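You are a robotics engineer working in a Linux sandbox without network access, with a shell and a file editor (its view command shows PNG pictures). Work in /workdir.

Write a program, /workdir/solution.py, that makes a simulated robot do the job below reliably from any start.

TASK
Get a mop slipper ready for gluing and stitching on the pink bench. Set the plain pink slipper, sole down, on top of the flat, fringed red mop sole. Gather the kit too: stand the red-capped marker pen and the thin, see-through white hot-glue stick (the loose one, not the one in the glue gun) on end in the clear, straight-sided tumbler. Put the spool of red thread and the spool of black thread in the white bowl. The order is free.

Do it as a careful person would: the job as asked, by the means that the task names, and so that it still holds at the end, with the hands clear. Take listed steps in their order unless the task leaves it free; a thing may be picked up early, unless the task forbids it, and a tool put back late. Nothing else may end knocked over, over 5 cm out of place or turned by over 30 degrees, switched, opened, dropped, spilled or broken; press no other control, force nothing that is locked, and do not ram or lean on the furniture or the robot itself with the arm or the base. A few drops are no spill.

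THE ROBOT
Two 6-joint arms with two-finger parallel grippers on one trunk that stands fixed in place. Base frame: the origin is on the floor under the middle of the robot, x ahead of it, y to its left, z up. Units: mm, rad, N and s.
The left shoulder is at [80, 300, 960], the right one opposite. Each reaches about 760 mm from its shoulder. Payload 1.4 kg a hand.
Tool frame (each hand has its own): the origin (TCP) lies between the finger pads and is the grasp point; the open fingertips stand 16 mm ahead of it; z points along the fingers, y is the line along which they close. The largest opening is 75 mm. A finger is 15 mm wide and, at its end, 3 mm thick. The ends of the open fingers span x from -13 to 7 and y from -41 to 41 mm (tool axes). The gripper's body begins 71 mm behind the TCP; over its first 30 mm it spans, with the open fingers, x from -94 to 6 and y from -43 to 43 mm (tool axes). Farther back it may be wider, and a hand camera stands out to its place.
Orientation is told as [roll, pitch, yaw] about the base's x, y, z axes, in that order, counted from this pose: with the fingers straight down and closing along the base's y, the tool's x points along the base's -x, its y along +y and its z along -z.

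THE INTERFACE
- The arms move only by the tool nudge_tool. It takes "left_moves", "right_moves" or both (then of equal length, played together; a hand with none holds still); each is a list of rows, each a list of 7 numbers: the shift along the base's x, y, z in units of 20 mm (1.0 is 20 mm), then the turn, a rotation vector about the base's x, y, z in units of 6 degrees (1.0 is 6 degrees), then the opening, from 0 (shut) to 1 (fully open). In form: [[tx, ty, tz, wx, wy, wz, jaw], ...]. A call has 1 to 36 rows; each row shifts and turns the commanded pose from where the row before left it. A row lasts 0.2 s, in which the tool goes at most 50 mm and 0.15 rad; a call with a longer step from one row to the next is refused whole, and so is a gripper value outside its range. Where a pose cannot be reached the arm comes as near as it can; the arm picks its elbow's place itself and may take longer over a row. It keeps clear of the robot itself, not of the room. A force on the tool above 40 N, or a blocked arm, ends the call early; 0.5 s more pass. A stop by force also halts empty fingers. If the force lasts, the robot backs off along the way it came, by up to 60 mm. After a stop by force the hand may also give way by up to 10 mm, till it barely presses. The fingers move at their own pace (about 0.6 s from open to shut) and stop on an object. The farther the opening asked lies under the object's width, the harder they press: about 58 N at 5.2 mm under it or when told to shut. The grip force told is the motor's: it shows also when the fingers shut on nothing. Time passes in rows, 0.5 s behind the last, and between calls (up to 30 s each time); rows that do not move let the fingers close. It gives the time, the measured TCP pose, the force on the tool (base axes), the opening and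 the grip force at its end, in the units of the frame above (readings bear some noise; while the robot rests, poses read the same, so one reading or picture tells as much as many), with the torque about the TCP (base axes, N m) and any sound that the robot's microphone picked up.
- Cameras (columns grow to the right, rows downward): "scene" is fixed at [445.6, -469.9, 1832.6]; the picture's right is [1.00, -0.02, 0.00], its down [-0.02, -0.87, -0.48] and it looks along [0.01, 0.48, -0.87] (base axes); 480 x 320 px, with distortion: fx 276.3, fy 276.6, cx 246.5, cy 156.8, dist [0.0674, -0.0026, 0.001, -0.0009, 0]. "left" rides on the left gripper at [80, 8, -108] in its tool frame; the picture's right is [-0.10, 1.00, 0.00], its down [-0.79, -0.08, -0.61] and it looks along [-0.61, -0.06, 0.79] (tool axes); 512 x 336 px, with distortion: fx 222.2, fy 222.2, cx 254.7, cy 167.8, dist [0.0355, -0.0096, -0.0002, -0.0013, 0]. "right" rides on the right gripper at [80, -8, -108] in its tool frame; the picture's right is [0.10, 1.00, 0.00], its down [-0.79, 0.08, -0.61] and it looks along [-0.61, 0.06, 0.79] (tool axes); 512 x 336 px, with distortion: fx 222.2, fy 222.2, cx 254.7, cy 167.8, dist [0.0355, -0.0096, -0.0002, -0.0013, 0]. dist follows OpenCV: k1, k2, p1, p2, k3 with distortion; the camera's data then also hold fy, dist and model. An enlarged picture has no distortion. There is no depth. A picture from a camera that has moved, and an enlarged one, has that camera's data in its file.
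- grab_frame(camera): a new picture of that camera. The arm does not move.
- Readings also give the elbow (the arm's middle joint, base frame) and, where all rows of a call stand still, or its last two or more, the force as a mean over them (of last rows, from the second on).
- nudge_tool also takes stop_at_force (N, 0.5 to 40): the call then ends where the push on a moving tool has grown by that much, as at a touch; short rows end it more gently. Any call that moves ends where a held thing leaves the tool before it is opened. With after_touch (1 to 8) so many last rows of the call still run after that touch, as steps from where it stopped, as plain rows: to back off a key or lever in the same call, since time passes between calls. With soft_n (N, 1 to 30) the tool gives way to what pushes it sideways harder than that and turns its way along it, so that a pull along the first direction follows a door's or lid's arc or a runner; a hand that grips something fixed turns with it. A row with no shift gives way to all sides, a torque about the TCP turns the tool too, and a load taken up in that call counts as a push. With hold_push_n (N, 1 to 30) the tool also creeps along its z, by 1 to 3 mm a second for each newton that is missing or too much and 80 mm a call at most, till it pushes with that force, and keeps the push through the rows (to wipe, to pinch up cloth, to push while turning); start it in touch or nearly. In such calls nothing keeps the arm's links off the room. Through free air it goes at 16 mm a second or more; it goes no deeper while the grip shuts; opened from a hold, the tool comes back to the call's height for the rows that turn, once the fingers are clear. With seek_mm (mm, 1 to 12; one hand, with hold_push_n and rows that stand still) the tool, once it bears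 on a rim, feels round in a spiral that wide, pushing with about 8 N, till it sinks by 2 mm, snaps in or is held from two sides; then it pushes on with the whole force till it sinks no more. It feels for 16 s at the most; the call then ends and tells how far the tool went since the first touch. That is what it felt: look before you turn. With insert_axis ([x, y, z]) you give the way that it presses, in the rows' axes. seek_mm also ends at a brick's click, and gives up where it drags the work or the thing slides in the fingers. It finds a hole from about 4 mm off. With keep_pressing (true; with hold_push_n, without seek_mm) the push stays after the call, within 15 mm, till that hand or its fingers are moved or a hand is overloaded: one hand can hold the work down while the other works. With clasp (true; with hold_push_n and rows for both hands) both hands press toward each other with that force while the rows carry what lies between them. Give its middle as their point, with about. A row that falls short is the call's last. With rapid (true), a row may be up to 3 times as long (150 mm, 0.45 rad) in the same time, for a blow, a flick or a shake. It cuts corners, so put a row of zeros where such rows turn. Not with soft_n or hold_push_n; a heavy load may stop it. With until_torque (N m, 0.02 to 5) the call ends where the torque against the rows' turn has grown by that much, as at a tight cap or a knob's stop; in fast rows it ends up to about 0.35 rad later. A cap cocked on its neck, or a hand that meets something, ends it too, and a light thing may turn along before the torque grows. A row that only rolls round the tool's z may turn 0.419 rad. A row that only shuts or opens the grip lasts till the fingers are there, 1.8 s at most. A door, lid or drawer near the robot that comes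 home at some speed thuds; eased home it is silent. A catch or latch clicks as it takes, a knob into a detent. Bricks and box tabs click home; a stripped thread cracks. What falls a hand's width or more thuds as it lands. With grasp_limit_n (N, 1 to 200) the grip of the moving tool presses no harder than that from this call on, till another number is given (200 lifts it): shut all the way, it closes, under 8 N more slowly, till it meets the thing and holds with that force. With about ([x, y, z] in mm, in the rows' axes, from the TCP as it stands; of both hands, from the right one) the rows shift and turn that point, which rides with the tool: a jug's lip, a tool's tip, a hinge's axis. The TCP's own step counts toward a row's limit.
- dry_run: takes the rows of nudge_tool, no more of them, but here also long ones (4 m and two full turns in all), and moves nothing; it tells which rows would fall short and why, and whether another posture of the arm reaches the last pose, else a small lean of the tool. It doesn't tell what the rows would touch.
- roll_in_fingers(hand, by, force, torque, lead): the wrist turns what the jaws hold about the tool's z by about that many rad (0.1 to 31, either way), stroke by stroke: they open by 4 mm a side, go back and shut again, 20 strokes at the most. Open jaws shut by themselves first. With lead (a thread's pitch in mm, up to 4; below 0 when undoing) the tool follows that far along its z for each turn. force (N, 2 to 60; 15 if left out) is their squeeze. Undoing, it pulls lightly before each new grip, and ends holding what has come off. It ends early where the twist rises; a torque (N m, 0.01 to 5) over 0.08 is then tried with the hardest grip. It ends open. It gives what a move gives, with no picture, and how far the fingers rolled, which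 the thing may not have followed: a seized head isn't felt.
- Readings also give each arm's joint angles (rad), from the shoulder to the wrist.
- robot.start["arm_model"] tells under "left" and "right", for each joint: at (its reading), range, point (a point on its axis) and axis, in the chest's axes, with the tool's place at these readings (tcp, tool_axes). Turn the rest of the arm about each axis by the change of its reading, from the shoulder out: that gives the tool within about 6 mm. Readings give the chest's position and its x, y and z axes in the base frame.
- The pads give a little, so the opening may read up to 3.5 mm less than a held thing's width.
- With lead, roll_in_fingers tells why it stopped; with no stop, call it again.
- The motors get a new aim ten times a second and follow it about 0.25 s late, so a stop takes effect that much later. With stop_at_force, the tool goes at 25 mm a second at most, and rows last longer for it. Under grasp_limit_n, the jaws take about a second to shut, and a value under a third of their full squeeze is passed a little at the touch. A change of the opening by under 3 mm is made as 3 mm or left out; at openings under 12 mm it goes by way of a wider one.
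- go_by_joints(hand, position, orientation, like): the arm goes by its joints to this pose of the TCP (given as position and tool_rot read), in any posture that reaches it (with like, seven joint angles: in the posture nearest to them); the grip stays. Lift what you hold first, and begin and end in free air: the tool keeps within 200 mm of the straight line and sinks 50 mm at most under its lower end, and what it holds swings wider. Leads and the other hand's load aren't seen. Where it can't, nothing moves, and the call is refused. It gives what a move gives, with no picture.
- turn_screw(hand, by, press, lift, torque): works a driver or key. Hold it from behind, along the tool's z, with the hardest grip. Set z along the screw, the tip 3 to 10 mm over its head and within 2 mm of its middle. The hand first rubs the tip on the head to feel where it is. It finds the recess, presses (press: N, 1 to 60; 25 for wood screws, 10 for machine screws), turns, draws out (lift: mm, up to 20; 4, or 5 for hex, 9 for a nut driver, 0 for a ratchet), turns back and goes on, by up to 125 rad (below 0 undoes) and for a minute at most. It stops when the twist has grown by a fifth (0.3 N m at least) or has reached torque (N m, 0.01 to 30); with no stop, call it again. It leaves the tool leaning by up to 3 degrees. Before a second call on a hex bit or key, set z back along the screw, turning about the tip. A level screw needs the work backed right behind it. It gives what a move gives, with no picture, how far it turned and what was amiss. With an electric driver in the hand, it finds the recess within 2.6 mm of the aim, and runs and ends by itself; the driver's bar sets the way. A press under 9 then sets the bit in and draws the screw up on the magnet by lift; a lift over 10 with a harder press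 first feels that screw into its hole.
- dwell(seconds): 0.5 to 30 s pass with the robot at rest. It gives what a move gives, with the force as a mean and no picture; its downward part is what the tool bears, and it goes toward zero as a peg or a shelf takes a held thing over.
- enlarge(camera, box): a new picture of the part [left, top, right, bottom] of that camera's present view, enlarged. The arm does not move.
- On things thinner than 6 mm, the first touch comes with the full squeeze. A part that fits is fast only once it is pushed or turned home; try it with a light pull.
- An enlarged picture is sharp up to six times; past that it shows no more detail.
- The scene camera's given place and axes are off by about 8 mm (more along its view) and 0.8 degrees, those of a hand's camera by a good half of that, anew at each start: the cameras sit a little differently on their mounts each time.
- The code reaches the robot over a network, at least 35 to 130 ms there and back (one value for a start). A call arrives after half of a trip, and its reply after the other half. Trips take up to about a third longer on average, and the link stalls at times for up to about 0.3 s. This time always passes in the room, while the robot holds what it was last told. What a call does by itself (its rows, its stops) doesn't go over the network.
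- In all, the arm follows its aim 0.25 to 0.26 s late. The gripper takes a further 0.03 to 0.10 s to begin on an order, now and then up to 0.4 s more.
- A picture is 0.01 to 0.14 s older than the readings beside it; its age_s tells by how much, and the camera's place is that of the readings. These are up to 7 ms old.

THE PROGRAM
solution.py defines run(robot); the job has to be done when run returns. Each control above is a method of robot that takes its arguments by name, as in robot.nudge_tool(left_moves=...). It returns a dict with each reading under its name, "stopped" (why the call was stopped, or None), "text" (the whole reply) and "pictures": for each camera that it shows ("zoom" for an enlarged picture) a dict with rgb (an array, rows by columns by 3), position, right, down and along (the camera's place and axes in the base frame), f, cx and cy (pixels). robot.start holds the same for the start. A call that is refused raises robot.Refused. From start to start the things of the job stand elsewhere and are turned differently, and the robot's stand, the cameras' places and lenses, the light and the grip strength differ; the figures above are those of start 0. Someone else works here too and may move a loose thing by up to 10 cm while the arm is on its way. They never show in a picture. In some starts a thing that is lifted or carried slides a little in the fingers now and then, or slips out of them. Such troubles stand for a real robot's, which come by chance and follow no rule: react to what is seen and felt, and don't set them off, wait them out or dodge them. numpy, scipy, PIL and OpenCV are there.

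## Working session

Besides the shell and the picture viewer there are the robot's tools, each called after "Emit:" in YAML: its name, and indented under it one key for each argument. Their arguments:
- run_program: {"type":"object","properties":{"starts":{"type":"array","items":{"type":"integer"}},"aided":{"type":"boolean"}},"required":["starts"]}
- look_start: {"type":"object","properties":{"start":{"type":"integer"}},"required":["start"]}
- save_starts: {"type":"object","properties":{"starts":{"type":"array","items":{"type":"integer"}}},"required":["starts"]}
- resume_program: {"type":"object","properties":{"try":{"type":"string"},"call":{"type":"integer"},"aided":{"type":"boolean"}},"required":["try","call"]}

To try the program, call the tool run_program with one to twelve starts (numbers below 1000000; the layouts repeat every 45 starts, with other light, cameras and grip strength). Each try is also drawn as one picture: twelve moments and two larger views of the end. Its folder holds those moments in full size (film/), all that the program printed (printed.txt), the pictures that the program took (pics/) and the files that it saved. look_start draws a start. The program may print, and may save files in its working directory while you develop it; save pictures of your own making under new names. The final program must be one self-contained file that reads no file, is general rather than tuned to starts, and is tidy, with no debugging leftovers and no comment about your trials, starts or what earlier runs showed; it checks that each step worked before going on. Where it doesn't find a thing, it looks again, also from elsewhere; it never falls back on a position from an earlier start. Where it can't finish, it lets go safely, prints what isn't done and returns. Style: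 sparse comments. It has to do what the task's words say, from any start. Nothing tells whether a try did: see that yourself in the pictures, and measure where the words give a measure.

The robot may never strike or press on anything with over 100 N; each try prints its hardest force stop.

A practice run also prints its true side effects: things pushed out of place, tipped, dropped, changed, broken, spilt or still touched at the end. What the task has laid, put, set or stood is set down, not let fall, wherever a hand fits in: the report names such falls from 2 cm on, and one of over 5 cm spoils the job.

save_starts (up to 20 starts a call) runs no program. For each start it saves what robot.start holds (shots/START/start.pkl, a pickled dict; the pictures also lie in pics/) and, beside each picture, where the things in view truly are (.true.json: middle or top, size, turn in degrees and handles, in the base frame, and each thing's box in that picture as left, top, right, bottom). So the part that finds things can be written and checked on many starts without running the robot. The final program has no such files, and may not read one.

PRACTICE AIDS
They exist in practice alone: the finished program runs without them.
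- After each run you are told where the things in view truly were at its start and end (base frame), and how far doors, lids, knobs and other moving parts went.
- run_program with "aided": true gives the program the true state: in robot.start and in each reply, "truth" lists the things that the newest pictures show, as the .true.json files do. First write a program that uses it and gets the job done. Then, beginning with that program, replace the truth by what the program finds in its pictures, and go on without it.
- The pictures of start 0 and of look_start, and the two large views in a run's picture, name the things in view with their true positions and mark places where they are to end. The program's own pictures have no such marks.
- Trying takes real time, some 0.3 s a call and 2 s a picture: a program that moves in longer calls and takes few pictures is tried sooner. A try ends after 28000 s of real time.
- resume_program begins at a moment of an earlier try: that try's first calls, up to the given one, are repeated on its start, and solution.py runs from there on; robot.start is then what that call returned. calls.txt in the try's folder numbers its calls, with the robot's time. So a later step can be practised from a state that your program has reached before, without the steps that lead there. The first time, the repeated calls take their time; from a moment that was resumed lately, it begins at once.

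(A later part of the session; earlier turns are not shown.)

View /workdir/runs/037_start4158/film.png

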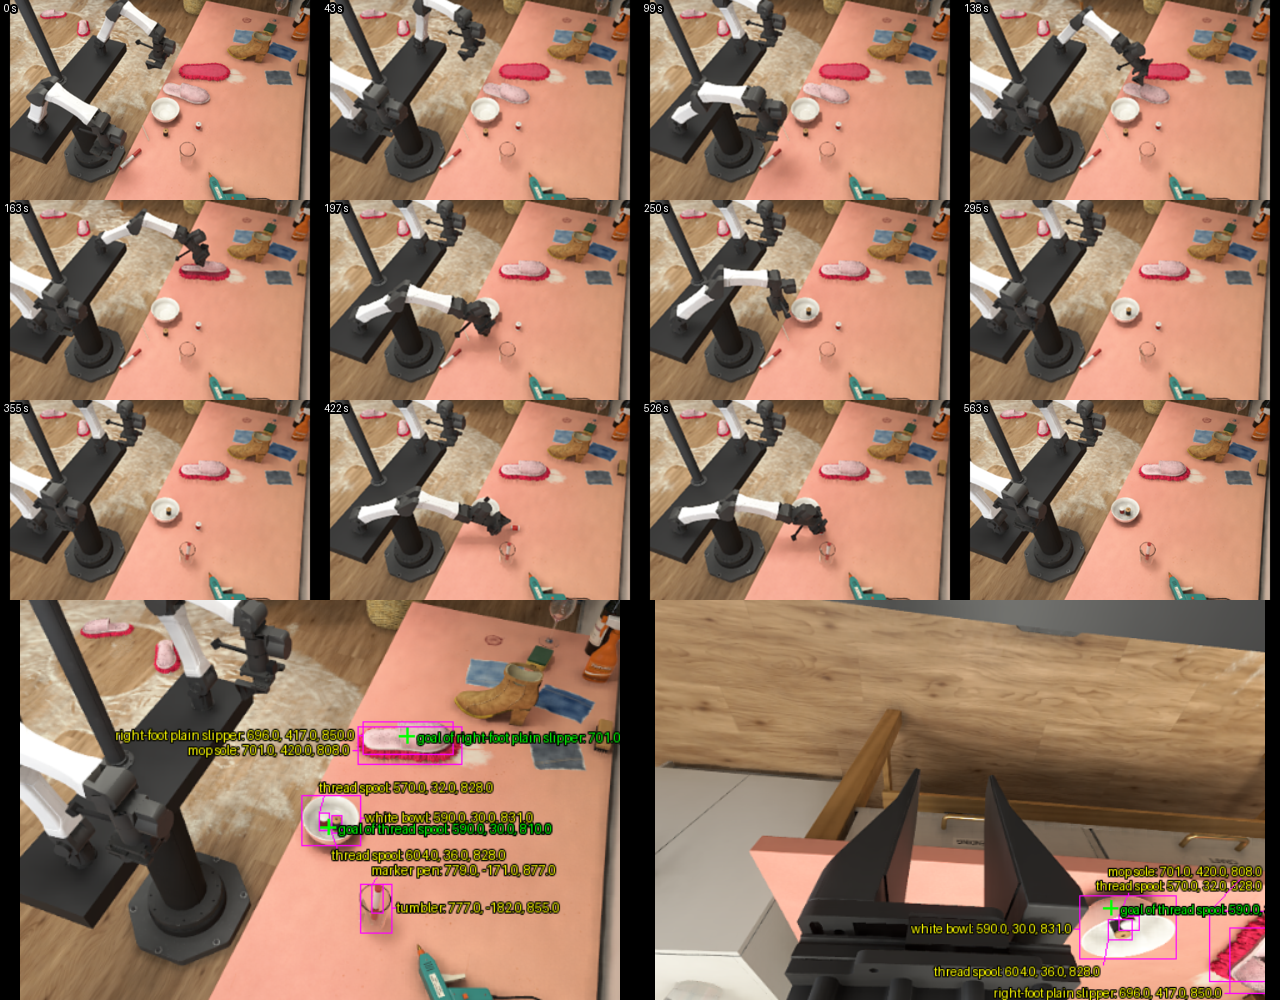

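```bash
cd /workdir; ls; ls dev; ls dev/src; diff -r dev/src dev/src_bak9 2>/dev/null || diff -r src src_bak9; cmp solution.py solution_040.py.bak
```

```text
dev
pics
runs
shots
solution.py
solution_027.py.bak
solution_030.py.bak
solution_034.py.bak
solution_040.py.bak
src
src_bak1
src_bak2
src_bak3
src_bak4
src_bak5
src_bak6
src_bak7
src_bak8
src_bak9
start0
a.png
b.png
b1.py
c.png
c1.py
c2.py
c3.py
c4.py
c5.npy
c5.py
c6.py
cal
chk.py
core0.py
d1.py
dr.py
dv.py
e1.py
e10.py
e2.py
e3.py
e4.py
e5.py
e6.py
e7.py
e8.py
e9.py
ed.py
ex1.py
ex2.py
ex3.py
ex4.py
exp_cal.py
exp_grasp.py
exp_sag.py
f.py
f2.py
fit0.py
force.py
force2.py
force3.py
g1.py
g2.py
g3.py
g4.py
g5.py
g6.py
g7.py
h1.py
hand.pkl
hand2.pkl
k1.py
k10.py
k11.py
k12.py
k13.py
k14.py
k15.py
k16.py
k17.py
k1a.txt
k2.py
k3.py
k4.py
k5.py
k6.py
k7.py
k8.py
k9.py
l2.py
lay.png
lay2.png
layouts.py
m0.png
m1.py
m18.png
m2.py
m27.png
m36.png
m9.png
mk.py
mont.py
motion.pkl
n.sh
only.py
p1.py
p2.py
p3.py
p4.py
p5.py
q1.py
q1.txt
q2.py
q3.py
q3.txt
q4.py
q5.py
q6.py
q7.py
r1.py
r2.py
r3.py
r4.py
replay.py
rp.py
rp2.py
s.py
scenecal.pkl
scenecal2.pkl
sol.py
sol_new.py
sv
sv0
t1.py
t2.py
t3.py
t4.py
t5.py
t6.py
t7.py
t8.py
tail.py
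tile.py
tips.py
u.py
v.py
v1.py
v2.py
v3.py
v4.py
views.pkl
vis0.py
w1.py
w2.py
w3.py
w4.py
w5.py
w5044.pkl
w6.py
w7.py
x1.py
x10.py
x11.py
x12.py
x13.py
x14.py
x2.py
x3.py
x4.py
x5.py
x6.py
x7.py
x8.py
x9.py
y1.py
y2.py
z1.py
z2.pkl
z2.py
z3.py
diff -r src/d_arm.py src_bak9/d_arm.py
43,44c43,44
<     def follow(self, path, touching=False, leading=True):
<         """Plays a list of joint vectors, one a row; `leading` aims ahead of each joint by its friction."""
---
>     def follow(self, path, touching=False):
>         """Plays a list of joint vectors, one a row."""
49c49
<             aims.append(q + leading * lead)
---
>             aims.append(q + lead)
376c376
<                                           rad(np.arange(-104, 105, 13)), LANDINGS(thing))
---
>                                           rad(np.arange(-104, 105, 13)), (8, 4, 0, -4, -7))
diff -r src/e_job.py src_bak9/e_job.py
300c300
<         stations = [arm.tool, T, shifted(T, -DEPTH[0] * Z), shifted(T, move.haul - DEPTH[1] * Z)]
---
>         stations = [arm.tool, shifted(T, 3 * Z), shifted(T, -8 * Z), shifted(T, move.haul - 8 * Z)]
303c303
<         arm.follow(np.vstack([arm.line(A, B, PACE) for A, B in zip(stations, stations[1:])]), True, leading=False)
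---
>         arm.follow(np.vstack([arm.line(A, B, 4) for A, B in zip(stations, stations[1:])]), touching=True)ls: cannot access 'dev/src': No such file or directory
```

```bash
cd /workdir; wc -l src/*; cat src/e_job.py
```

```text
  153 src/a_geom.py
  185 src/b_shapes.py
  519 src/c_vision.py
  442 src/d_arm.py
  373 src/e_job.py
 1672 total
# ---------------------------------------------------------------- the job

class Job:
    # Vantage points of the right hand (x, y, z, pitch, roll); the left hand's are mirrored.
    VANTAGES = [(400, -250, 995, 14, 0), (480, -170, 990, 27, 30), (490, -360, 990, 27, -35), (515, -250, 995, 14, 0)]
    FURTHER = [(450, -200, 1090, 25, 0), (480, -60, 990, 30, -20), (560, -250, 1000, 40, 60), (480, -450, 990, 30, 10),
               (330, -250, 990, 5, 0)]
    ENTRY = {'bowl': 66, 'tumbler': 115, 'mop sole': 80}

    def __init__(self, robot):
        self.robot = robot
        self.world = Map(robot.start)
        self.planner = Planner(self.world)
        self.arms = {hand: Arm(robot, hand, self.world) for hand in SIDE}
        self.items = [self.world.things[name] for name in GOALS]
        self.plain = {}

    def goal(self, thing):
        return self.world.things[GOALS[thing.name]]

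    # ---- looking

    def view(self, camera, reply):
        view = View(next(iter(reply['pictures'].values())), camera)
        if camera in SIDE:
            view.joints = self.arms[camera].q
        view.pose = self.world.eye(view, self.world.x)
        for arm in self.arms.values():
            if arm.held and camera in (arm.hand, 'scene'):
                view.paint(view.robot, apply(arm.tool @ arm.grip, arm.held.shape.cloud), 5, 254)
            if camera == arm.hand:
                for points, _ in gripper_parts(arm.gap)[:3]:
                    view.paint(view.robot, apply(arm.tool, points), 3, 255)
            elif camera == 'scene':
                for points, padding in gripper_parts(arm.gap):
                    view.paint(view.robot, apply(arm.tool, points), padding + 4, 255)
                joints = skeleton(arm.hand, arm.q)
                view.paint(view.robot, joints[:2], 55, 255)
                view.paint(view.robot, joints[1:], 55, 255)
                view.paint(view.robot, joints[2] - [[0], [75]] * jacobian(arm.hand, arm.q)[3:, 4], 45, 255)
        if camera not in self.plain:
            uv = view.project(grid(np.arange(520, 850, 15), np.arange(-450, 500, 15), (BENCH,)).T)
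            uv = uv[view.inside(uv)]
            self.plain[camera] = np.median(view.sample(view.rgb, uv[view.sample(view.robot, uv) == 0]), 0)
        view.plain = self.plain[camera]
        return view

    def snap(self, camera):
        return self.view(camera, self.robot.grab_frame(camera=camera))

    def zoom(self, point, width, height=35):
        """The scene camera's enlarged view round a point over the bench."""
        wide = View(self.robot.start['pictures']['scene'], 'scene')
        wide.pose = self.world.eye(wide, self.world.x)
        point = np.r_[point[:2], BENCH + height]
        half = max(40, width / 2 * wide.scale(point)) * np.array([1, 2 / 3])
        middle = np.clip(wide.project(point[None])[0], half, wide.size - half)
        return self.view('scene', self.robot.enlarge(camera='scene', box=np.r_[middle - half, middle + half].tolist()))

    def close_up(self, thing):
        return self.zoom(self.world.x[thing.slot], 640 if isinstance(thing.shape, Convex) else 480,
                         110 if thing.name == 'tumbler' else 35)

    def overview(self):
        return [self.zoom(np.array(p), 640) for p in product((540, 740), (-380, -120, 140, 410))]

    def locate(self, thing, views):
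        """Searches round a thing's last sure place, and all over the bench if there is none or that has failed."""
        choosy = thing.searches < 2 or thing.stowed is not None
        within = 280 if choosy and thing.confirmed else np.inf
        support, shape, place = self.world.search(thing, views, within, thing.phantoms if choosy else ())
        if support > thing.proof:
            self.world.put(thing, shape, place, 8)
            self.world.tie(thing, views[0])

    def review(self, views, *targets):
        """Takes pictures into the map and follows up things that have left their place.

        Gives the things that it has lost track of, each with the share of its place that was in view.
        """
        seen = [self.world.fuse(view) for view in views]
        astray = {}
        for thing in self.world.known():
            support, share = np.array([s.get(thing, (0, 0)) for s in seen]).T
            support, share = support @ share / max(share.sum(), 1e-6), share.sum()
            enough = .15 if share < .35 else .93 if thing in targets else min(.3 if targets else .5, thing.proof)
            if share < .15 or support > enough:
                continue
            better, shape, place = self.world.search(thing, views, 140 if support < .7 else 25)
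            if better > max(thing.proof, support + .03):
                self.world.put(thing, shape, place, 6)
                for view in views:
                    self.world.fuse(view)
            elif support < min(.3, thing.proof / 2):
                astray[thing] = share
        return astray

    def take_stock(self, views, *targets):
        for thing, share in self.review(views, *targets).items():
            if share > .6:
                self.world.lose(thing)

    def look_around(self):
        views = self.overview()
        self.take_stock(views)
        for thing in self.world.things.values():
            if not thing.known and not thing.done and all(thing is not arm.held for arm in self.arms.values()):
                self.locate(thing, views)

    def vantage(self, arm, x, y, z, pitch, roll):
        point = np.array([x, -y * SIDE[arm.hand], z], float)
        T = pose(point, pointing(bearing(arm.hand, point), rad(pitch), -rad(roll) * SIDE[arm.hand]))
        self.travel(arm, T)
        return self.snap(arm.hand)

    def survey(self):
        for arm in self.arms.values():
            if arm.tool[2, 3] < BENCH + 120:
                arm.go(shifted(arm.tool, [-60, 0, 80]), 30)
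            self.park(arm)
        self.snap('scene')
        views = self.overview()
        # What is found first sets the camera's scale right, which brings out the rest.
        for _ in range(2):
            missing = [t for t in self.world.things.values() if not t.known]
            for thing in missing:
                self.locate(thing, views)
            for view in views if missing else ():
                self.world.fuse(view)
        for arm in self.arms.values():
            views = [self.vantage(arm, *v) for v in self.VANTAGES]
            self.world.fuse_fingertips(views, arm.gap)
            self.take_stock(views)
            for thing in self.world.things.values():
                if not thing.known:
                    self.locate(thing, views)
            self.park(arm)
        self.world.find_front(self.snap('scene'))

    def find(self, thing):
        """Looks for a thing with the arms out of the way, and then from each hand."""
        thing.searches += 1
        self.look_around()
        for arm in sorted(self.arms.values(), key=lambda a: -SIDE[a.hand] * self.world.x[thing.slot][1]):
            for vantage in self.VANTAGES + self.FURTHER:
                if thing.known or thing.done:
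                    break
                view = self.vantage(arm, *vantage)
                self.review([view])
                self.locate(thing, [view])
                thing.done = thing in self.items and self.world.in_place(thing, view)
            self.park(arm)
        if thing.stowed is not None and not thing.done:
            self.check(thing)

    def check(self, thing):
        """Sees whether a thing is where it belongs, or else where it is."""
        if not thing.known and thing.stowed is None:
            self.look_around()
        goal = self.goal(thing)
        views = [self.close_up(goal)]
        if thing.known and norm((self.world.x[thing.slot] - self.world.x[goal.slot])[:2]) > 60:
            views.append(self.close_up(thing))
        self.take_stock(views, thing, goal)
        thing.done = self.world.in_place(thing, views[0], expected=thing.done or thing.searches > 0)

    # ---- handling

    def travel(self, arm, T):
        arm.follow(self.planner.route(arm, T))

    def park(self, arm):
        T = pose((235, 300 * SIDE[arm.hand], 975), pointing(0, 0))
        if norm(arm.tool[:3, 3] - T[:3, 3]) > 40:
            self.travel(arm, T)

    def rise(self, arm, height, pace=12):
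        arm.go(self.planner.raised(arm.hand, arm.tool, height), pace)

    def look(self, arm, target):
        """Brings the target's place and a held pen's grip up to date."""
        views = [self.close_up(target)]
        if target.name != 'tumbler':
            views.insert(0, self.snap(arm.hand))
        for thing in self.review(views, target):
            # A doubt that a look from afar has once cleared up is put down to glare or a hidden view.
            if not thing.doubted and norm(self.world.x[thing.slot][:2] - arm.tool[:2, 3]) < 250:
                thing.doubted = True
                raise Setback(f'the {thing.name} is not where it was')
        if target.name == 'tumbler' and arm.tool[2, 3] > BENCH + 190:
            support, grip = self.world.in_hand(arm.held, arm.tool, arm.grip, views[0])
            if support > .5:
                arm.grip = grip

    def last_look(self, arm, target, move):
        """The planned pose, corrected by a look from close by."""
        before = self.world.place(target)
        self.look(arm, target)
        after = self.world.place(target)
        if norm(after[:3, 3] - before[:3, 3]) > 10 or (after[:3, 0] @ before[:3, 0] < .98):
            raise Setback(f'the {target.name} has moved')
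        return after @ inv(before) @ move.pose

    def approach(self, arm, target, plan, height):
        """Hovers over the planned pose until a fresh look at the target agrees with the plan."""
        move = None
        for attempt in range(5):
            self.planner.favoured = move and move.pose
            move = plan()
            self.planner.favoured = None
            if move is None:
                raise Setback(f'no way to reach the {target.name}')
            hover = self.planner.raised(arm.hand, shifted(move.pose, height * (move.entry - Z)), height)
            twist = twist_between(arm.tool, hover)
            if not arm.held and arm.jaw != move.gap:
                arm.set_jaw(move.gap)
            if attempt and norm(twist[:3]) < 30 and norm(twist[3:]) < .25:
                arm.go(hover, within=2)
                return move
            self.travel(arm, hover)
            self.look(arm, target)
        raise Setback(f'the {target.name} does not keep its place')

    def take(self, arm, thing, aside):
        move = self.approach(arm, thing, lambda: self.planner.taking(arm.hand, thing, aside), 70)
        above = thing.shape.cloud[:, 2].max() + BENCH + 6 - apply(move.pose, 16 * Z)[0, 2]
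        arm.go(self.planner.raised(arm.hand, move.pose, above), within=2)
        T = self.last_look(arm, thing, move)
        arm.go(self.planner.raised(arm.hand, T, above), within=1.2)
        if thing.name == 'glue stick':
            arm.go(shifted(T, -4 * Z), 6, touching=True)
        else:
            arm.go(T, 7, within=2, touching=True)
        grip, width = seated(thing.shape, inv(T) @ self.world.place(thing))
        self.world.loosen(thing, 8)
        arm.shut()
        if not (width / 2 < arm.gap < width + 3.5 if isinstance(thing.shape, Lathe) else arm.gap > 15):
            if not thing.confirmed:
                self.world.lose(thing)
            raise Setback(f'the fingers missed the {thing.name}')
        arm.held, arm.grip = thing, shifted(grip, (inv(arm.tool) @ T)[:3, 3] * [1, 0, 1])
        thing.known, thing.stowed = False, None
        thing.witnesses.add('fingers')

    def set_down(self, arm, thing, aside):
        def plan():
            return self.planner.setting(arm.hand, thing, arm.grip, aside)

        goal = self.goal(thing)
        if aside:
            move = plan()
            if move is None:
                raise Setback(f'no room for the {thing.name}')
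            self.travel(arm, self.planner.raised(arm.hand, move.pose, 45))
        elif goal.known:
            move = self.approach(arm, goal, plan, self.ENTRY[goal.name])
        else:
            raise Setback(f'the {goal.name} is not to be seen')
        arm.go(shifted(move.pose, 12 * move.entry), 12, within=1.5)
        T = move.pose if aside else self.last_look(arm, goal, move)
        try:
            arm.go(T, 3, touching=True)
        except Setback:
            if not arm.held or norm(arm.tool[:3, 3] - T[:3, 3]) > 18:
                raise
        self.let_go(arm, move.gap, None if aside else goal)

    def let_go(self, arm, gap, goal=None):
        thing, place, arm.held = arm.held, arm.tool @ arm.grip, None
        if goal is None:
            self.world.put(thing, thing.shape if thing.shape.lying else SHAPES[thing.name][0], place, 8)
        elif goal.name == 'mop sole':
            self.world.put(thing, SHAPES[thing.name][1], place, 8)
        else:
            thing.stowed = shifted(place, -self.world.place(goal)[:3, 3])
        arm.set_jaw(gap)
        self.rise(arm, 65)

    def deliver(self, arm, thing, aside):
        self.take(arm, thing, aside)
        taken, lifted = arm.tool, self.planner.raised(arm.hand, arm.tool, 45)
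        for attempt in range(4):
            try:
                if norm(arm.tool[:3, 3] - taken[:3, 3]) < 30:
                    arm.go(lifted, 10)
                else:
                    self.rise(arm, max(20, lifted[2, 3] + 160 * (GOALS[thing.name] == 'tumbler') + 30 - arm.tool[2, 3]))
                    self.travel(arm, lifted)
                    self.look_around()
                return self.set_down(arm, thing, aside or attempt == 3)
            except Setback:
                if not arm.held:
                    raise
        self.travel(arm, lifted)

    def draw(self, arm, thing):
        move = self.approach(arm, thing, lambda: self.planner.drawing(arm.hand, thing), 50)
        arm.go(shifted(move.pose, 18 * move.entry), within=2)
        T = self.last_look(arm, thing, move)
        stations = [arm.tool, T, shifted(T, -DEPTH[0] * Z), shifted(T, move.haul - DEPTH[1] * Z)]
        self.world.x[thing.slot][:2] += move.haul[:2]
        self.world.loosen(thing, 20)
        arm.follow(np.vstack([arm.line(A, B, PACE) for A, B in zip(stations, stations[1:])]), True, leading=False)
        self.rise(arm, 45)

    def withdraw(self, arm):
        """Lets go where the hand is, if it is down among the things, and parks."""
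        for _ in range(3):
            try:
                if arm.held:
                    low = apply(arm.tool @ arm.grip, arm.held.shape.cloud)[:, 2].min()
                    arm.go(shifted(arm.tool, (BENCH - low) * Z), 7, touching=True)
                    self.let_go(arm, arm.opening)
                if arm.jaw == 0:
                    arm.set_jaw(arm.opening if arm.gap > 2 else 14)
                if arm.tool[2, 3] < BENCH + 80:
                    self.rise(arm, 50)
                return self.park(arm)
            except (Setback, self.robot.Refused):
                continue

    def step(self):
        """Sees to one thing. False when nothing more can be done."""
        pending = [t for t in self.items if not t.done and t.tries < 7]
        wanted = [t for t in self.world.things.values() if t in pending or (pending and t not in self.items)]
        for thing in wanted:
            if not thing.known and not thing.done and not thing.searches:
                self.find(thing)
        choice = self.planner.choose([t for t in pending if t.known and self.goal(t).known])
        if choice is None:
            missing = [t for t in wanted if not t.known and not t.done and t.searches < 2]
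            for thing in missing[:1]:
                self.find(thing)
            return bool(missing)
        hand, thing, means = choice
        arm = self.arms[hand]
        thing.tries += .5 if means == 'draw' else 1
        with suppress(Setback):
            if means == 'draw':
                self.draw(arm, thing)
            else:
                self.deliver(arm, thing, means == 'aside')
        self.withdraw(arm)
        self.check(thing)
        return True

    def still_holds(self):
        """Looks once more at all that was done."""
        done = [t for t in self.items if t.done]
        for thing in done:
            self.check(thing)
        return all(t.done for t in done)

    def work(self):
        surveyed = False
        for _ in range(40):
            try:
                if not surveyed:
                    self.survey()
                    surveyed = True
                if not self.step() and self.still_holds():
                    break
            except (Setback, self.robot.Refused):
                for arm in self.arms.values():
                    self.withdraw(arm)


def run(robot):
    job = Job(robot)
    job.work()
    for thing in job.items:
        if not thing.done:
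            print(f'Not done: the {thing.name} is not in its place ({GOALS[thing.name]}).')
```

```bash
cd /workdir; cat src/d_arm.py
```

```text
# ---------------------------------------------------------------- moving

class Setback(Exception):
    """A step did not go as planned."""


class Arm:
    """Moves the fingers to true poses, allowing for the joints' friction and play."""
    FRICTION = rad([.19, .52, .42, .36, .3, .28])
    PLAY = rad([.14, .05, .05, .05, .05, .05])
    WIDEST = 75.0

    def __init__(self, robot, hand, world):
        self.robot, self.hand, self.world = robot, hand, world
        self.reading = self.aim = self.q = ik(hand, read_pose(robot.start, hand))[0]
        self.gap = robot.start[hand + '_finger_gap']
        self.jaw = self.opening = self.WIDEST   # the gap asked for, and the one before the last grip
        self.held = self.grip = None    # the thing in the fingers, and its pose in the tool's axes

    @property
    def tool(self):
        return self.world.tool(self.hand, self.q)

    def send(self, twists, **options):
        """Plays shifts and turns of the commanded pose, each in as few rows as it takes."""
        splits = np.ceil(np.maximum(norm(twists[:, :3], axis=1) / 48, norm(twists[:, 3:], axis=1) / .145) + 1e-9)
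        rows = np.repeat(twists / splits[:, None], splits.astype(int), 0) / np.repeat([20, rad(6)], 3)
        for part in np.array_split(rows, -(-len(rows) // 36)):
            moves = np.c_[part, np.full(len(part), self.jaw / self.WIDEST)].tolist()
            reply = self.robot.nudge_tool(**{self.hand + '_moves': moves}, **options)
            self.reading = ik(self.hand, read_pose(reply, self.hand))[0]
            self.q = np.clip(self.q, self.reading - self.PLAY, self.reading + self.PLAY)
            self.gap = reply[self.hand + '_finger_gap']
            lost = self.held and (self.gap < 2.5 or 'left the tool' in str(reply['stopped']))
            if lost:
                self.world.x[self.held.slot][:2] = self.tool[:2, 3]
                self.held = None
            if reply['stopped']:
                self.aim = self.reading
            if reply['stopped'] or lost:
                raise Setback(reply['stopped'] or 'the fingers are empty')

    def follow(self, path, touching=False, leading=True):
        """Plays a list of joint vectors, one a row; `leading` aims ahead of each joint by its friction."""
        lead, last, aims = self.aim - self.q, self.q, [self.aim]
        full = self.FRICTION + self.PLAY
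        for q in path:
            lead = np.clip(lead + 4 * (q - last), np.minimum(lead, -full), np.maximum(lead, full))
            aims.append(q + leading * lead)
            last = q
        poses = fk(self.hand, np.array(aims))
        self.aim = aims[-1]
        self.send(np.array([twist_between(a, b) for a, b in zip(poses, poses[1:])] + [np.zeros(6)]))
        lag = twist_between(poses[-1], fk(self.hand, self.reading))
        if norm(lag[:3]) > 35 or norm(lag[3:]) > rad(6):
            self.send(np.tile(lag / 5, (5, 1)))
            self.aim = self.reading
            raise Setback('something is in the way')
        if not touching:
            # Near full stretch, a millimetre of reach is degrees at the elbow.
            slack = 1.8 * self.FRICTION + np.array([0, .5, 1, .55, 0, 0]) * .012 / max(np.sin(self.reading[2]), .15)
            self.aim = np.clip(self.aim, self.reading - slack, self.reading + slack)

    @staticmethod
    def timing(A, B, pace):
        twist = twist_between(A, B)
        rows = int(1.5 * max(norm(twist[:3]), 330 * norm(twist[3:])) / pace) + 1
        t = np.arange(1, rows + 1)[:, None] / rows
        return t * t * (3 - 2 * t), twist

    def line(self, A, B, pace):
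        share, twist = self.timing(A, B, pace)
        return self.world.joints(self.hand, twisted(A, share * twist))[0]

    def swing(self, A, B, pace):
        a, b = self.world.joints(self.hand, np.array([A, B]))[0]
        return a + self.timing(A, B, pace)[0] * (b - a)

    def go(self, T, pace=14, within=0, touching=False):
        """Goes straight to a pose, and corrects until `within` so many mm; in free air, height matters less."""
        for _ in range(1 if not within else 3 if touching else 4):
            self.follow(self.line(self.tool, T, pace), touching)
            if norm((self.tool[:3, 3] - T[:3, 3]) * [1, 1, .7 if touching else .35]) < within:
                break

    def set_jaw(self, gap, **options):
        self.jaw = min(gap, self.WIDEST)
        self.send(np.zeros((2, 6)), **options)

    def shut(self):
        """Grips, and waits for the fingers to come to rest on what gives way."""
        self.opening = self.jaw
        for _ in range(5):
            before = self.gap
            self.set_jaw(0, grasp_limit_n=30)
            if before - self.gap < 1.5 and self.gap < self.opening - 5:
                break


# ---------------------------------------------------------------- planning

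Move = namedtuple('Move', 'cost pose entry gap haul', defaults=[None])


def gripper_distance(points, gap):
    x, y, z = points[..., 0], np.abs(points[..., 1]), points[..., 2]
    back, out = 16 - z, y - gap / 2
    finger = np.maximum.reduce([-back, back - 88, x - 7, .83 * (-7 - .66 * back - x), -out,
                                .95 * (out - 3 - .31 * back)])
    body = np.maximum.reduce([x - 8, -94 - x, y - 48, z + 58, -101 - z])
    wrist = np.sqrt((x + 43) ** 2 + y * y + (z - np.clip(z, -260, -100)) ** 2) - 38
    off_rod = np.maximum(y - 6, 0) ** 2 + (z + 110) ** 2
    rod = np.sqrt((x - np.clip(x, 0, 80)) ** 2 + off_rod) - 7
    camera = np.sqrt((x - 80) ** 2 + off_rod) - 20
    return np.minimum.reduce([finger, body, wrist, rod, camera])


def gripper_floor(poses, gap):
    """Height above the bench of the gripper's lowest point, the fingertips apart."""
    return np.min([apply(poses, points[points[:, 2] < 0])[..., 2].min(-1) - padding
                   for points, padding in gripper_parts(gap)], 0) - BENCH


def clearance(poses, gap, obstacles):
    clear = gripper_floor(poses, gap) + 3
    if len(poses) and len(obstacles):
        middle = poses[:, :3, 3].mean(0)
        near = np.float32(obstacles[norm(obstacles - middle, axis=1) < 230 + np.ptp(poses[:, :3, 3], axis=0).max()])
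        for k in range(0, len(poses) if len(near) else 0, 100):
            local = apply(np.float32(inv(poses[k:k + 100])), near)
            clear[k:k + 100] = np.minimum(clear[k:k + 100], gripper_distance(local, gap).min(1))
    return clear


def shortfall(value, wanted, scale, least):
    """A cost that grows as a margin falls under what is wanted, and is infinite under the least."""
    return np.where(value < least, np.inf, (np.maximum(wanted - value, 0) / scale) ** 2)


def seated(shape, grip):
    """The grip once the pads have squared a round thing up, and the thing's width between them."""
    if not isinstance(shape, Lathe):
        return grip, Arm.WIDEST
    _, _, axis, middle = (grip @ shape.frame)[:3].T
    endwise = abs(axis[1]) > .7
    squared = about(grip, middle, aligned(axis, unit(axis * (Y if endwise else X + Z))))
    return shifted(squared, -middle[1] * Y), 2 * (shape.half if endwise else shape.radius)


def bearing(hand, point):
    return np.arctan2(*(point - base(hand))[1::-1])


class Planner:
    """Chooses poses of the fingers that the arm can reach with the gripper clear of everything."""
    UNGRASPABLE = 25

    def __init__(self, world):
        self.world = world
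        self.favoured = None    # the pose that a plan under way keeps to, unless another is clearly better

    def obstacles(self, but=()):
        clouds = [apply(self.world.place(t), t.shape.cloud) for t in self.world.known(but)]
        return np.vstack(clouds + [self.world.contents(t) for t in self.world.known(but)] + [np.zeros((0, 3))])

    def strain(self, hand, poses):
        q, spare = ik(hand, poses)
        near = (spare > 0) & (joint_margin(q) > -.25)
        q, spare = self.world.joints(hand, poses[near], 1)
        cost = np.full(len(poses), np.inf)
        # The wrist's motor dips when the hand leans inward.
        cost[near] = (shortfall(spare, 14, 9, .3) + shortfall(joint_margin(q), .15, .1, .015)
                      + shortfall(np.pi - q[:, 1:4].sum(1), 0, .2, -9))
        return cost

    def raised(self, hand, T, height):
        """The pose above T, leant outward as far as the arm needs to get there."""
        T = shifted(T, height * Z)
        lean = rad(np.arange(0, 70, 2))
        poses = about(T, T[:3, 3], turn(turn(Z, bearing(hand, T[:3, 3])) @ -Y, lean))
        return poses[np.argmin(np.minimum(self.strain(hand, poses), 1e3) + 25 * lean)]

    def ranked(self, hand, poses, cost, gaps, obstacles, count=1, way=Z, lifts=(0, 22, 50)):
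        """The cheapest poses that can be reached, and left along `way`, with the gripper clear."""
        cost = cost + self.strain(hand, poses)
        if self.favoured is not None:
            change = inv(self.favoured) @ poses
            apart = norm(change[:, :3, 3], axis=1) / 50 + 6 * norm(rotvec(change[:, :3, :3]), axis=1)
            cost = cost + np.minimum(apart, 3)
        way = np.broadcast_to(way, (len(poses), 3))
        order = np.argsort(cost)[:np.isfinite(cost).sum()]
        moves = []
        for part in np.array_split(order, len(order) // 150 + 1):
            if not len(part) or (len(moves) >= count and moves[count - 1][0] < cost[part[0]]):
                break
            for gap in gaps:
                k, clear = part, np.full(len(part), np.inf)
                for lift in lifts:
                    clear = np.minimum(clear, clearance(shifted(poses[k], lift * way[k]), gap, obstacles))
                    k, clear = k[clear > .5], clear[clear > .5]
                tight = shortfall(clear, 12, 3.5, 0) + shortfall(clear, 4, 1, 0)
                moves += [(c, i, gap) for c, i in zip(cost[k] + tight, k)]
            moves.sort()
        return [Move(c, poses[i], way[i], gap) for c, i, gap in moves[:count]]

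    @staticmethod
    def spool_grasps(hand, shape, place):
        """Across the thread; a lying spool also across one flange, or from end to end."""
        swing, pitch, roll, height, depth, end = grid(
            rad(np.r_[-120:-30:15, -30:31:10, 45:121:15]), rad(np.r_[-12:48:6, 48:78:3]),
            rad([0, -16, 16, -30, 30, -40, 40, -60, 60, -90, 90]), (14, 18) if shape.lying else (28, 36), (4, 9),
            (0, -18, 18) if shape.lying else (0,))
        R = pointing(bearing(hand, place[:3, 3]) + swing, pitch, roll)
        poses = pose(apply(place, np.c_[end, 0 * end, height]) - depth[:, None] * R[:, :, 2], R)
        tilt = np.arcsin(np.abs(R[:, 2, 1]))
        cost = (.5 * swing ** 2 + (pitch - .35) ** 2 + .6 * roll ** 2 + shortfall(-tilt, 0, .25, -.68)
                + (height - height.min()) / 27 + ((depth - 4) / 3.5) ** 2
                + shortfall(height + (16 - depth) * R[:, 2, 2] - 34 * np.sin(tilt), 10 - 3 * shape.lying, 3, 4))
        if shape.lying:
            along = np.arcsin(np.minimum(np.abs(R[:, :, 1] @ place[:3, 0]), 1))
            askew = np.where(end == 0, np.minimum(along, np.pi / 2 - along), along)
            cost = cost + shortfall(-askew, 0, .14, -.4) + np.abs(end) / 3
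        return poses[cost < np.inf], cost[cost < np.inf], (64 + 6 * shape.lying, 48)

    @staticmethod
    def cross_grasps(shape, place, ends):
        """Across a long thing, with the hand leaning along it."""
        if isinstance(shape, Convex):
            # The slipper has upright sides only at the back of its vamp.
            middle, tips, gaps = shape.rest + 40, shape.rest + 33, (Arm.WIDEST,)
            ends, tilts, skews = (-14, -3), (0, -6, 6), (0, -8, 8)
        else:
            middle, tips, gaps = shape.radius, max(0, .45 * (shape.radius - 4)), 2 * shape.radius + np.array([28, 15])
            tilts, skews = np.array([0, -.5, .5, -1, 1]) * min(1.7 * shape.radius, 14), (0,)
        flip, pitch, tilt, skew, end = grid((0, np.pi), rad(np.arange(-36, 62, 4)), rad(tilts), rad(skews), ends)
        R = turn(X, tilt) @ pointing(flip + skew, pitch)
        anchor = np.c_[7 * np.clip(pitch / rad(30), -1, 1), 0 * pitch, 16 + 0 * pitch]
        height = tips + 7 * np.abs(np.sin(pitch)) - anchor[:, 0] * np.sin(pitch) + 8 * np.abs(tilt)
        point = np.c_[end, (middle - height) * np.tan(tilt), height]
        poses = pose(point - (R @ anchor[..., None])[..., 0], R)
        cost = 1.5 * pitch ** 2 + 1.5 * (tilt / np.max(rad(tilts))) ** 2 + 200 * skew ** 2
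        if isinstance(shape, Convex):
            own = gripper_distance(apply(inv(poses), shape.cloud), 400).min(1)
            cost = cost + shortfall(own, 8, 4, -3) + (end - ends[0]) / 3
        return place @ poses, cost, gaps

    def grasps(self, hand, thing, count, ends=(0,), shift=0):
        """Ways to take a thing; a pen is taken at one of `ends`, in mm from its middle."""
        shape, place = thing.shape, shifted(self.world.place(thing), shift)
        obstacles = self.obstacles([thing])
        if isinstance(shape, Lathe):
            obstacles = np.vstack([obstacles, apply(place, shape.cloud)])
        spool = GOALS[thing.name] == 'bowl'
        ways = self.spool_grasps(hand, shape, place) if spool else self.cross_grasps(shape, place, ends)
        return self.ranked(hand, *ways, obstacles, count)

    def into_tumbler(self, hand, thing, grip):
        shape, tumbler = thing.shape, self.world.things['tumbler']
        centre, (floor, rim) = self.world.place(tumbler)[:3, 3], tumbler.shape.profile[1:]
        axis = grip[:3, 0]
        middle = apply(grip, shape.radius * Z)[0]
        axis = axis * np.sign(axis @ middle)
        foot = middle + shape.half * axis
        facing = bearing(hand, centre)
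        lean, toward, spin = np.c_[grid((0,), (0,), rad(np.arange(0, 360, 12))),
                                   grid(rad([7, 14, 20]), rad(np.arange(0, 360, 45)), rad(np.arange(0, 360, 12)))]
        up = turn(Z, facing + toward) @ turn(Y, lean) @ Z
        R = aligned(Z, up) @ turn(Z, spin) @ aligned(axis, -Z)
        # The first pen keeps to one side, and the second to where there is most room.
        sides = (turn(Z, facing + rad(np.arange(0, 360, 20))) @ -Y)[:, :2]
        inside = self.world.contents(tumbler)
        side = sides[cKDTree(inside[:, :2]).query(centre[:2] + 14 * sides)[0].argmax() if len(inside) else 0]
        poses, costs, ways = [], [], []
        for offset, drop in product((9, 4, 0), (1, 7, 13, 18, 28, 38)):
            run = (rim[1] - floor[1] - drop) * up[:, :2] / up[:, 2:]
            low = offset * side - run / 2
            room = np.minimum(floor[0] - norm(low, axis=1), rim[0] - 2 - norm(low + run, axis=1)) - shape.radius
            point = centre + np.c_[low, floor[1] + drop + shape.radius * np.sin(lean)]
            poses.append(pose(point - R @ foot, R))
            costs.append(shortfall(room, 12, 3.5, 3) + 8 * lean ** 2 + (drop / 20) ** 3 + (9 - offset) / 9)
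            ways.append(up)
        poses, costs, ways = map(np.concatenate, (poses, costs, ways))
        costs = costs + self.strain(hand, shifted(poses, (rim[1] + 15) * ways))
        return self.ranked(hand, poses, costs, (2 * shape.radius + 13,), self.obstacles([thing]), 1, ways, (0, 30))

    def into_bowl(self, hand, thing, grip):
        bowl = self.world.things['bowl']
        centre = self.world.place(bowl)[:3, 3]
        facing = bearing(hand, centre)
        swing, pitch, roll, toward, out = grid(rad([-90, -65, -40, -20, 0, 20, 40, 65, 90]), rad(np.arange(0, 78, 5.5)),
                                               rad([0, -22, 22, -44, 44]), rad(np.arange(0, 360, 45)), (17, 28, 40))
        R = pointing(facing + swing, pitch, roll)
        cloud = apply(grip, thing.shape.cloud[::5])
        spot = out[:, None] * (turn(Z, facing + toward) @ X)
        body = (cloud - cloud.mean(0)) @ np.swapaxes(R, 1, 2) + spot[:, None]
        spot[:, 2] = (np.interp(norm(body[..., :2], axis=2), *bowl.shape.profile.T) - body[..., 2]).max(1)
        poses = pose(centre + spot - R @ cloud.mean(0), R)
        tilt = np.arccos(np.minimum(np.abs((R @ grip[:3, :3] @ thing.shape.frame[:3, 2])[:, 2]), 1))
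        cost = .3 * swing ** 2 + roll ** 2 + np.minimum(30 * tilt ** 2, 2) + tilt + ((out - 17) / 12) ** 2
        inside = self.world.contents(bowl)
        if len(inside):
            apart = cKDTree(inside[:, :2]).query((centre + spot)[:, :2])[0] - thing.shape.radius
            cost = cost + shortfall(apart, 5, 3, -99)
        else:
            cost = cost + .5 * (1 - np.cos(toward))
        drops = np.array([-2, 5, 11, 18, 32])
        poses = shifted(poses, drops[:, None, None] * Z).reshape(-1, 4, 4)
        cost = (cost + ((drops[:, None] + 2) / 8) ** 2).ravel()
        return self.ranked(hand, poses, cost, (seated(thing.shape, grip)[1] + 10,), self.obstacles([thing]))

    def onto_mop(self, hand, thing, grip):
        place = self.world.place(self.world.things['mop sole'])
        flip, skew, tilt, pull = grid((0, np.pi), rad([0, -3, 3, -6, 6, -10, 10]), rad(np.arange(0, 19, 2)),
                                      (0, 6, 13, 21))
        facing = turn(Z, bearing(hand, place[:3, 3]))
        R = turn(facing @ -Y, tilt) @ place[:3, :3] @ turn(Z, flip + skew)
        lowest = (R @ slab(SLIPPER_OUTLINE, (thing.shape.rest,)).T)[:, 2].min(1)
        point = place[:3, 3] - pull[:, None] * (facing @ X) + (MOP_TOP + 7 - lowest)[:, None] * Z
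        cost = 2 * (flip > 0) + (skew / rad(4)) ** 2 + (tilt / rad(4)) ** 2 + (pull / 5) ** 2
        return self.ranked(hand, pose(point, R) @ inv(grip), cost, (Arm.WIDEST,), self.obstacles([thing]))

    def onto_bench(self, hand, thing, grip):
        """Sets a held thing on a free part of the bench where it is easy to take again."""
        x, y, yaw = grid(self.world.front + np.arange(0, 220, 25), np.arange(-450, 460, 25), rad(np.arange(0, 360, 20)))
        places = pose(np.c_[x, y, BENCH + 1 - thing.shape.rest + 0 * x], turn(Z, yaw))
        points = apply(places, thing.shape.cloud[::len(thing.shape.cloud) // 25])[..., :2]
        obstacles = self.obstacles([thing])
        room = cKDTree(obstacles[:, :2]).query(points)[0].min(1)
        goal = self.world.things[GOALS[thing.name]]
        out = places[:, :2, 3] - base('left' if self.world.x[goal.slot][1] > 0 else 'right')[:2]
        askew = np.sin(yaw - np.arctan2(out[:, 1], out[:, 0])) * (len(thing.shape.yaws) > 1)
        cost = (shortfall(room, 70, 18, 15) + shortfall(points[..., 0].min(1) - self.world.front, 15, 15, -25)
                + shortfall(-norm(out, axis=1), -540, 50, -9e3) + 4 * askew ** 2
                + norm(places[:, :2, 3] - self.world.x[thing.slot][:2], axis=1) / 150)
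        gap = min(seated(thing.shape, grip)[1] + 15, Arm.WIDEST)
        return self.ranked(hand, places @ inv(grip), cost, (gap,), obstacles)

    def setting(self, hand, thing, grip, aside):
        """The best way to set a held thing in its place (or aside), or None."""
        way = {'bowl': self.into_bowl, 'tumbler': self.into_tumbler, 'mop sole': self.onto_mop}[GOALS[thing.name]]
        return next(iter((self.onto_bench if aside else way)(hand, thing, grip)), None)

    def taking(self, hand, thing, aside):
        """The grasp that is best for both taking a thing and setting it in its place (or aside), or None."""
        if GOALS[thing.name] == 'tumbler':
            end = thing.shape.half - 1.4 * thing.shape.radius - 4
            grasps = [g for share in ((-1, -.5, 0, .5, 1) if aside else (-1, 1))
                      for g in self.grasps(hand, thing, 2 if aside else 14, (share * end,))]
        else:
            grasps = self.grasps(hand, thing, 3 if aside or GOALS[thing.name] == 'bowl' else 40)
        best = None
        for grasp in sorted(grasps, key=lambda g: g.cost):
            if best and grasp.cost >= best.cost:
                break
            grip, _ = seated(thing.shape, inv(grasp.pose) @ self.world.place(thing))
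            setting = self.setting(hand, thing, grip, aside)
            if setting and (not best or grasp.cost + setting.cost < best.cost):
                best = grasp._replace(cost=grasp.cost + setting.cost)
        return best

    def hardship(self, thing, shift):
        """The cost of either hand's best grasp on a shifted thing; out of reach, it grows with the distance."""
        far = min(norm((self.world.place(thing)[:3, 3] + shift - base(hand))[:2]) for hand in SIDE)
        costs = [g.cost for hand in SIDE for g in self.grasps(hand, thing, 1, shift=shift)]
        return min(costs + [self.UNGRASPABLE + max(far - 700, 0) / 4])

    def drawing(self, hand, thing):
        """How to draw a thing, by the shut fingers on its top, to where it is easier to take; or None."""
        obstacles, place = self.obstacles([thing]), self.world.place(thing)
        cloud = apply(place, thing.shape.cloud)
        top = cloud[cloud[:, 2] > cloud[:, 2].max() - 1.5].mean(0)
        facing, far = bearing(hand, top), norm((top - base(hand))[:2]) > 740
        outward = turn(Z, facing) @ X
        top = top - 10 * thing.shape.lying * (place[:3, 0] @ outward) * place[:3, 0]
        swing, pitch, roll, beyond = grid(rad(np.r_[-60:-20:10, -20:21:5, 30:61:10]), rad(np.r_[24:60:6, 60:79:3]),
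                                          rad(np.arange(-104, 105, 13)), LANDINGS(thing))
        R = pointing(facing + swing, pitch, roll)
        poses = pose(top + beyond[:, None] * outward - 3 * Z - 16 * R[:, :, 2], R)
        # The tips have to touch before the fingers' thicker backs do, or the thing tips and slips away.
        backs = R[:, 2] @ np.array([(7, 25, -81), (7, -25, -81), (-59, 9, -81), (-59, -9, -81)]).T
        cost = (swing ** 2 + ((8 - beyond) / 3) ** 2 + shortfall(backs.min(1), 8, 3, -9)
                + self.strain(hand, shifted(poses, -6 * Z)))
        entry = Z - .4 * far * outward
        found = self.ranked(hand, poses, cost, (0,), obstacles, 60, entry)
        now, moves = self.hardship(thing, 0) if found else 0, []
        # Drawn sideways, a thing may topple and roll, which at the edge of reach would lose it.
        veers = rad([-30, -15, 0, 15, 30] if far else np.arange(-120, 121, 30))
        for veer, length in product(veers, (50, 80)) if now > 6 else ():
            heading = turn(Z, veer) @ -outward
            swept = cloud[::4] + np.linspace(20, length + 15, 4)[:, None, None] * heading
            room = cKDTree(obstacles[:, :2]).query(swept[..., :2])[0].min() if len(obstacles) else np.inf
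            # What is drawn falls behind the fingers.
            then = self.hardship(thing, .8 * length * heading) if room > 5 else np.inf
            if then < now - 4 or now >= then >= self.UNGRASPABLE:
                cost = (np.array([m.cost for m in found]) + then + length / 25 + shortfall(room, 25, 10, 0)
                        + shortfall(np.cos(veer), 1, .5, -1))
                behind = 9 * (not thing.shape.lying) * np.sin(veer) * np.cross(Z, outward)
                ends = shifted(np.array([m.pose for m in found]), behind + length * heading)
                moves += [Move(m.cost, shifted(m.pose, -length * heading), entry, 0, length * heading)
                          for m in self.ranked(hand, ends, cost, (0,), obstacles, 1, -heading, (0, length / 2, length))]
        return min(moves, key=lambda m: m.cost, default=None)

    def choose(self, things):
        """The next (hand, thing, means): the first easy one, else the least hard; None if nothing can be done."""
        options = []
        for (means, bias), thing in product((('direct', 0), ('aside', 14), ('draw', 10)), things):
            bias += (4 + bias / 4) * thing.tries + 30 * (means == 'draw' and thing.shape.lying)
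            # The marker comes last, as it stands out of the tumbler.
            bias += 30 * (thing.name == 'marker' and len(things) > 1)
            for hand in sorted(SIDE, key=lambda h: -SIDE[h] * self.world.x[thing.slot][1]):
                if options and min(o[0] for o in options) < max(bias, 8):
                    break
                move = self.drawing(hand, thing) if means == 'draw' else self.taking(hand, thing, means == 'aside')
                if move:
                    options.append((move.cost + bias, hand, thing, means))
        return min(options, key=lambda o: o[0])[1:] if options else None

    def route(self, arm, goal):
        """Joint path to a pose: up, across above everything, and down."""
        obstacles = self.obstacles()
        best = None
        for height in np.arange(0, 180, 20):
            level = max(arm.tool[2, 3], goal[2, 3]) + height
            A, B = (self.raised(arm.hand, T, level - T[2, 3]) if level > T[2, 3] + 5 else T for T in (arm.tool, goal))
            poses = self.world.tool(arm.hand, arm.swing(A, B, 20))
            clear = clearance(poses, arm.gap, obstacles)
            if arm.held:
                # What is held may pivot between the pads on the way.
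                cloud = apply(pose(R=turn(Y, rad([-32, -16, 0, 16, 32]))) @ arm.grip, arm.held.shape.cloud[::3])
                load = apply(poses, cloud.reshape(-1, 3))
                clear = np.minimum(clear, load[..., 2].min(1) - BENCH)
                if len(obstacles):
                    clear = np.minimum(clear, cKDTree(obstacles).query(load, distance_upper_bound=40)[0].min(1) - 4)
            away = np.minimum(*(norm(poses[:, :3, 3] - T[:3, 3], axis=1) for T in (arm.tool, goal)))
            margin = (clear - np.minimum(3 + .3 * away, 16 if arm.held else 28)).min()
            if best is None or margin > best[0] + 1:
                best = (margin, np.vstack([arm.line(arm.tool, A, 22), arm.swing(A, B, 36), arm.line(B, goal, 22)]))
            if margin > 0:
                break
        return best[1]
```

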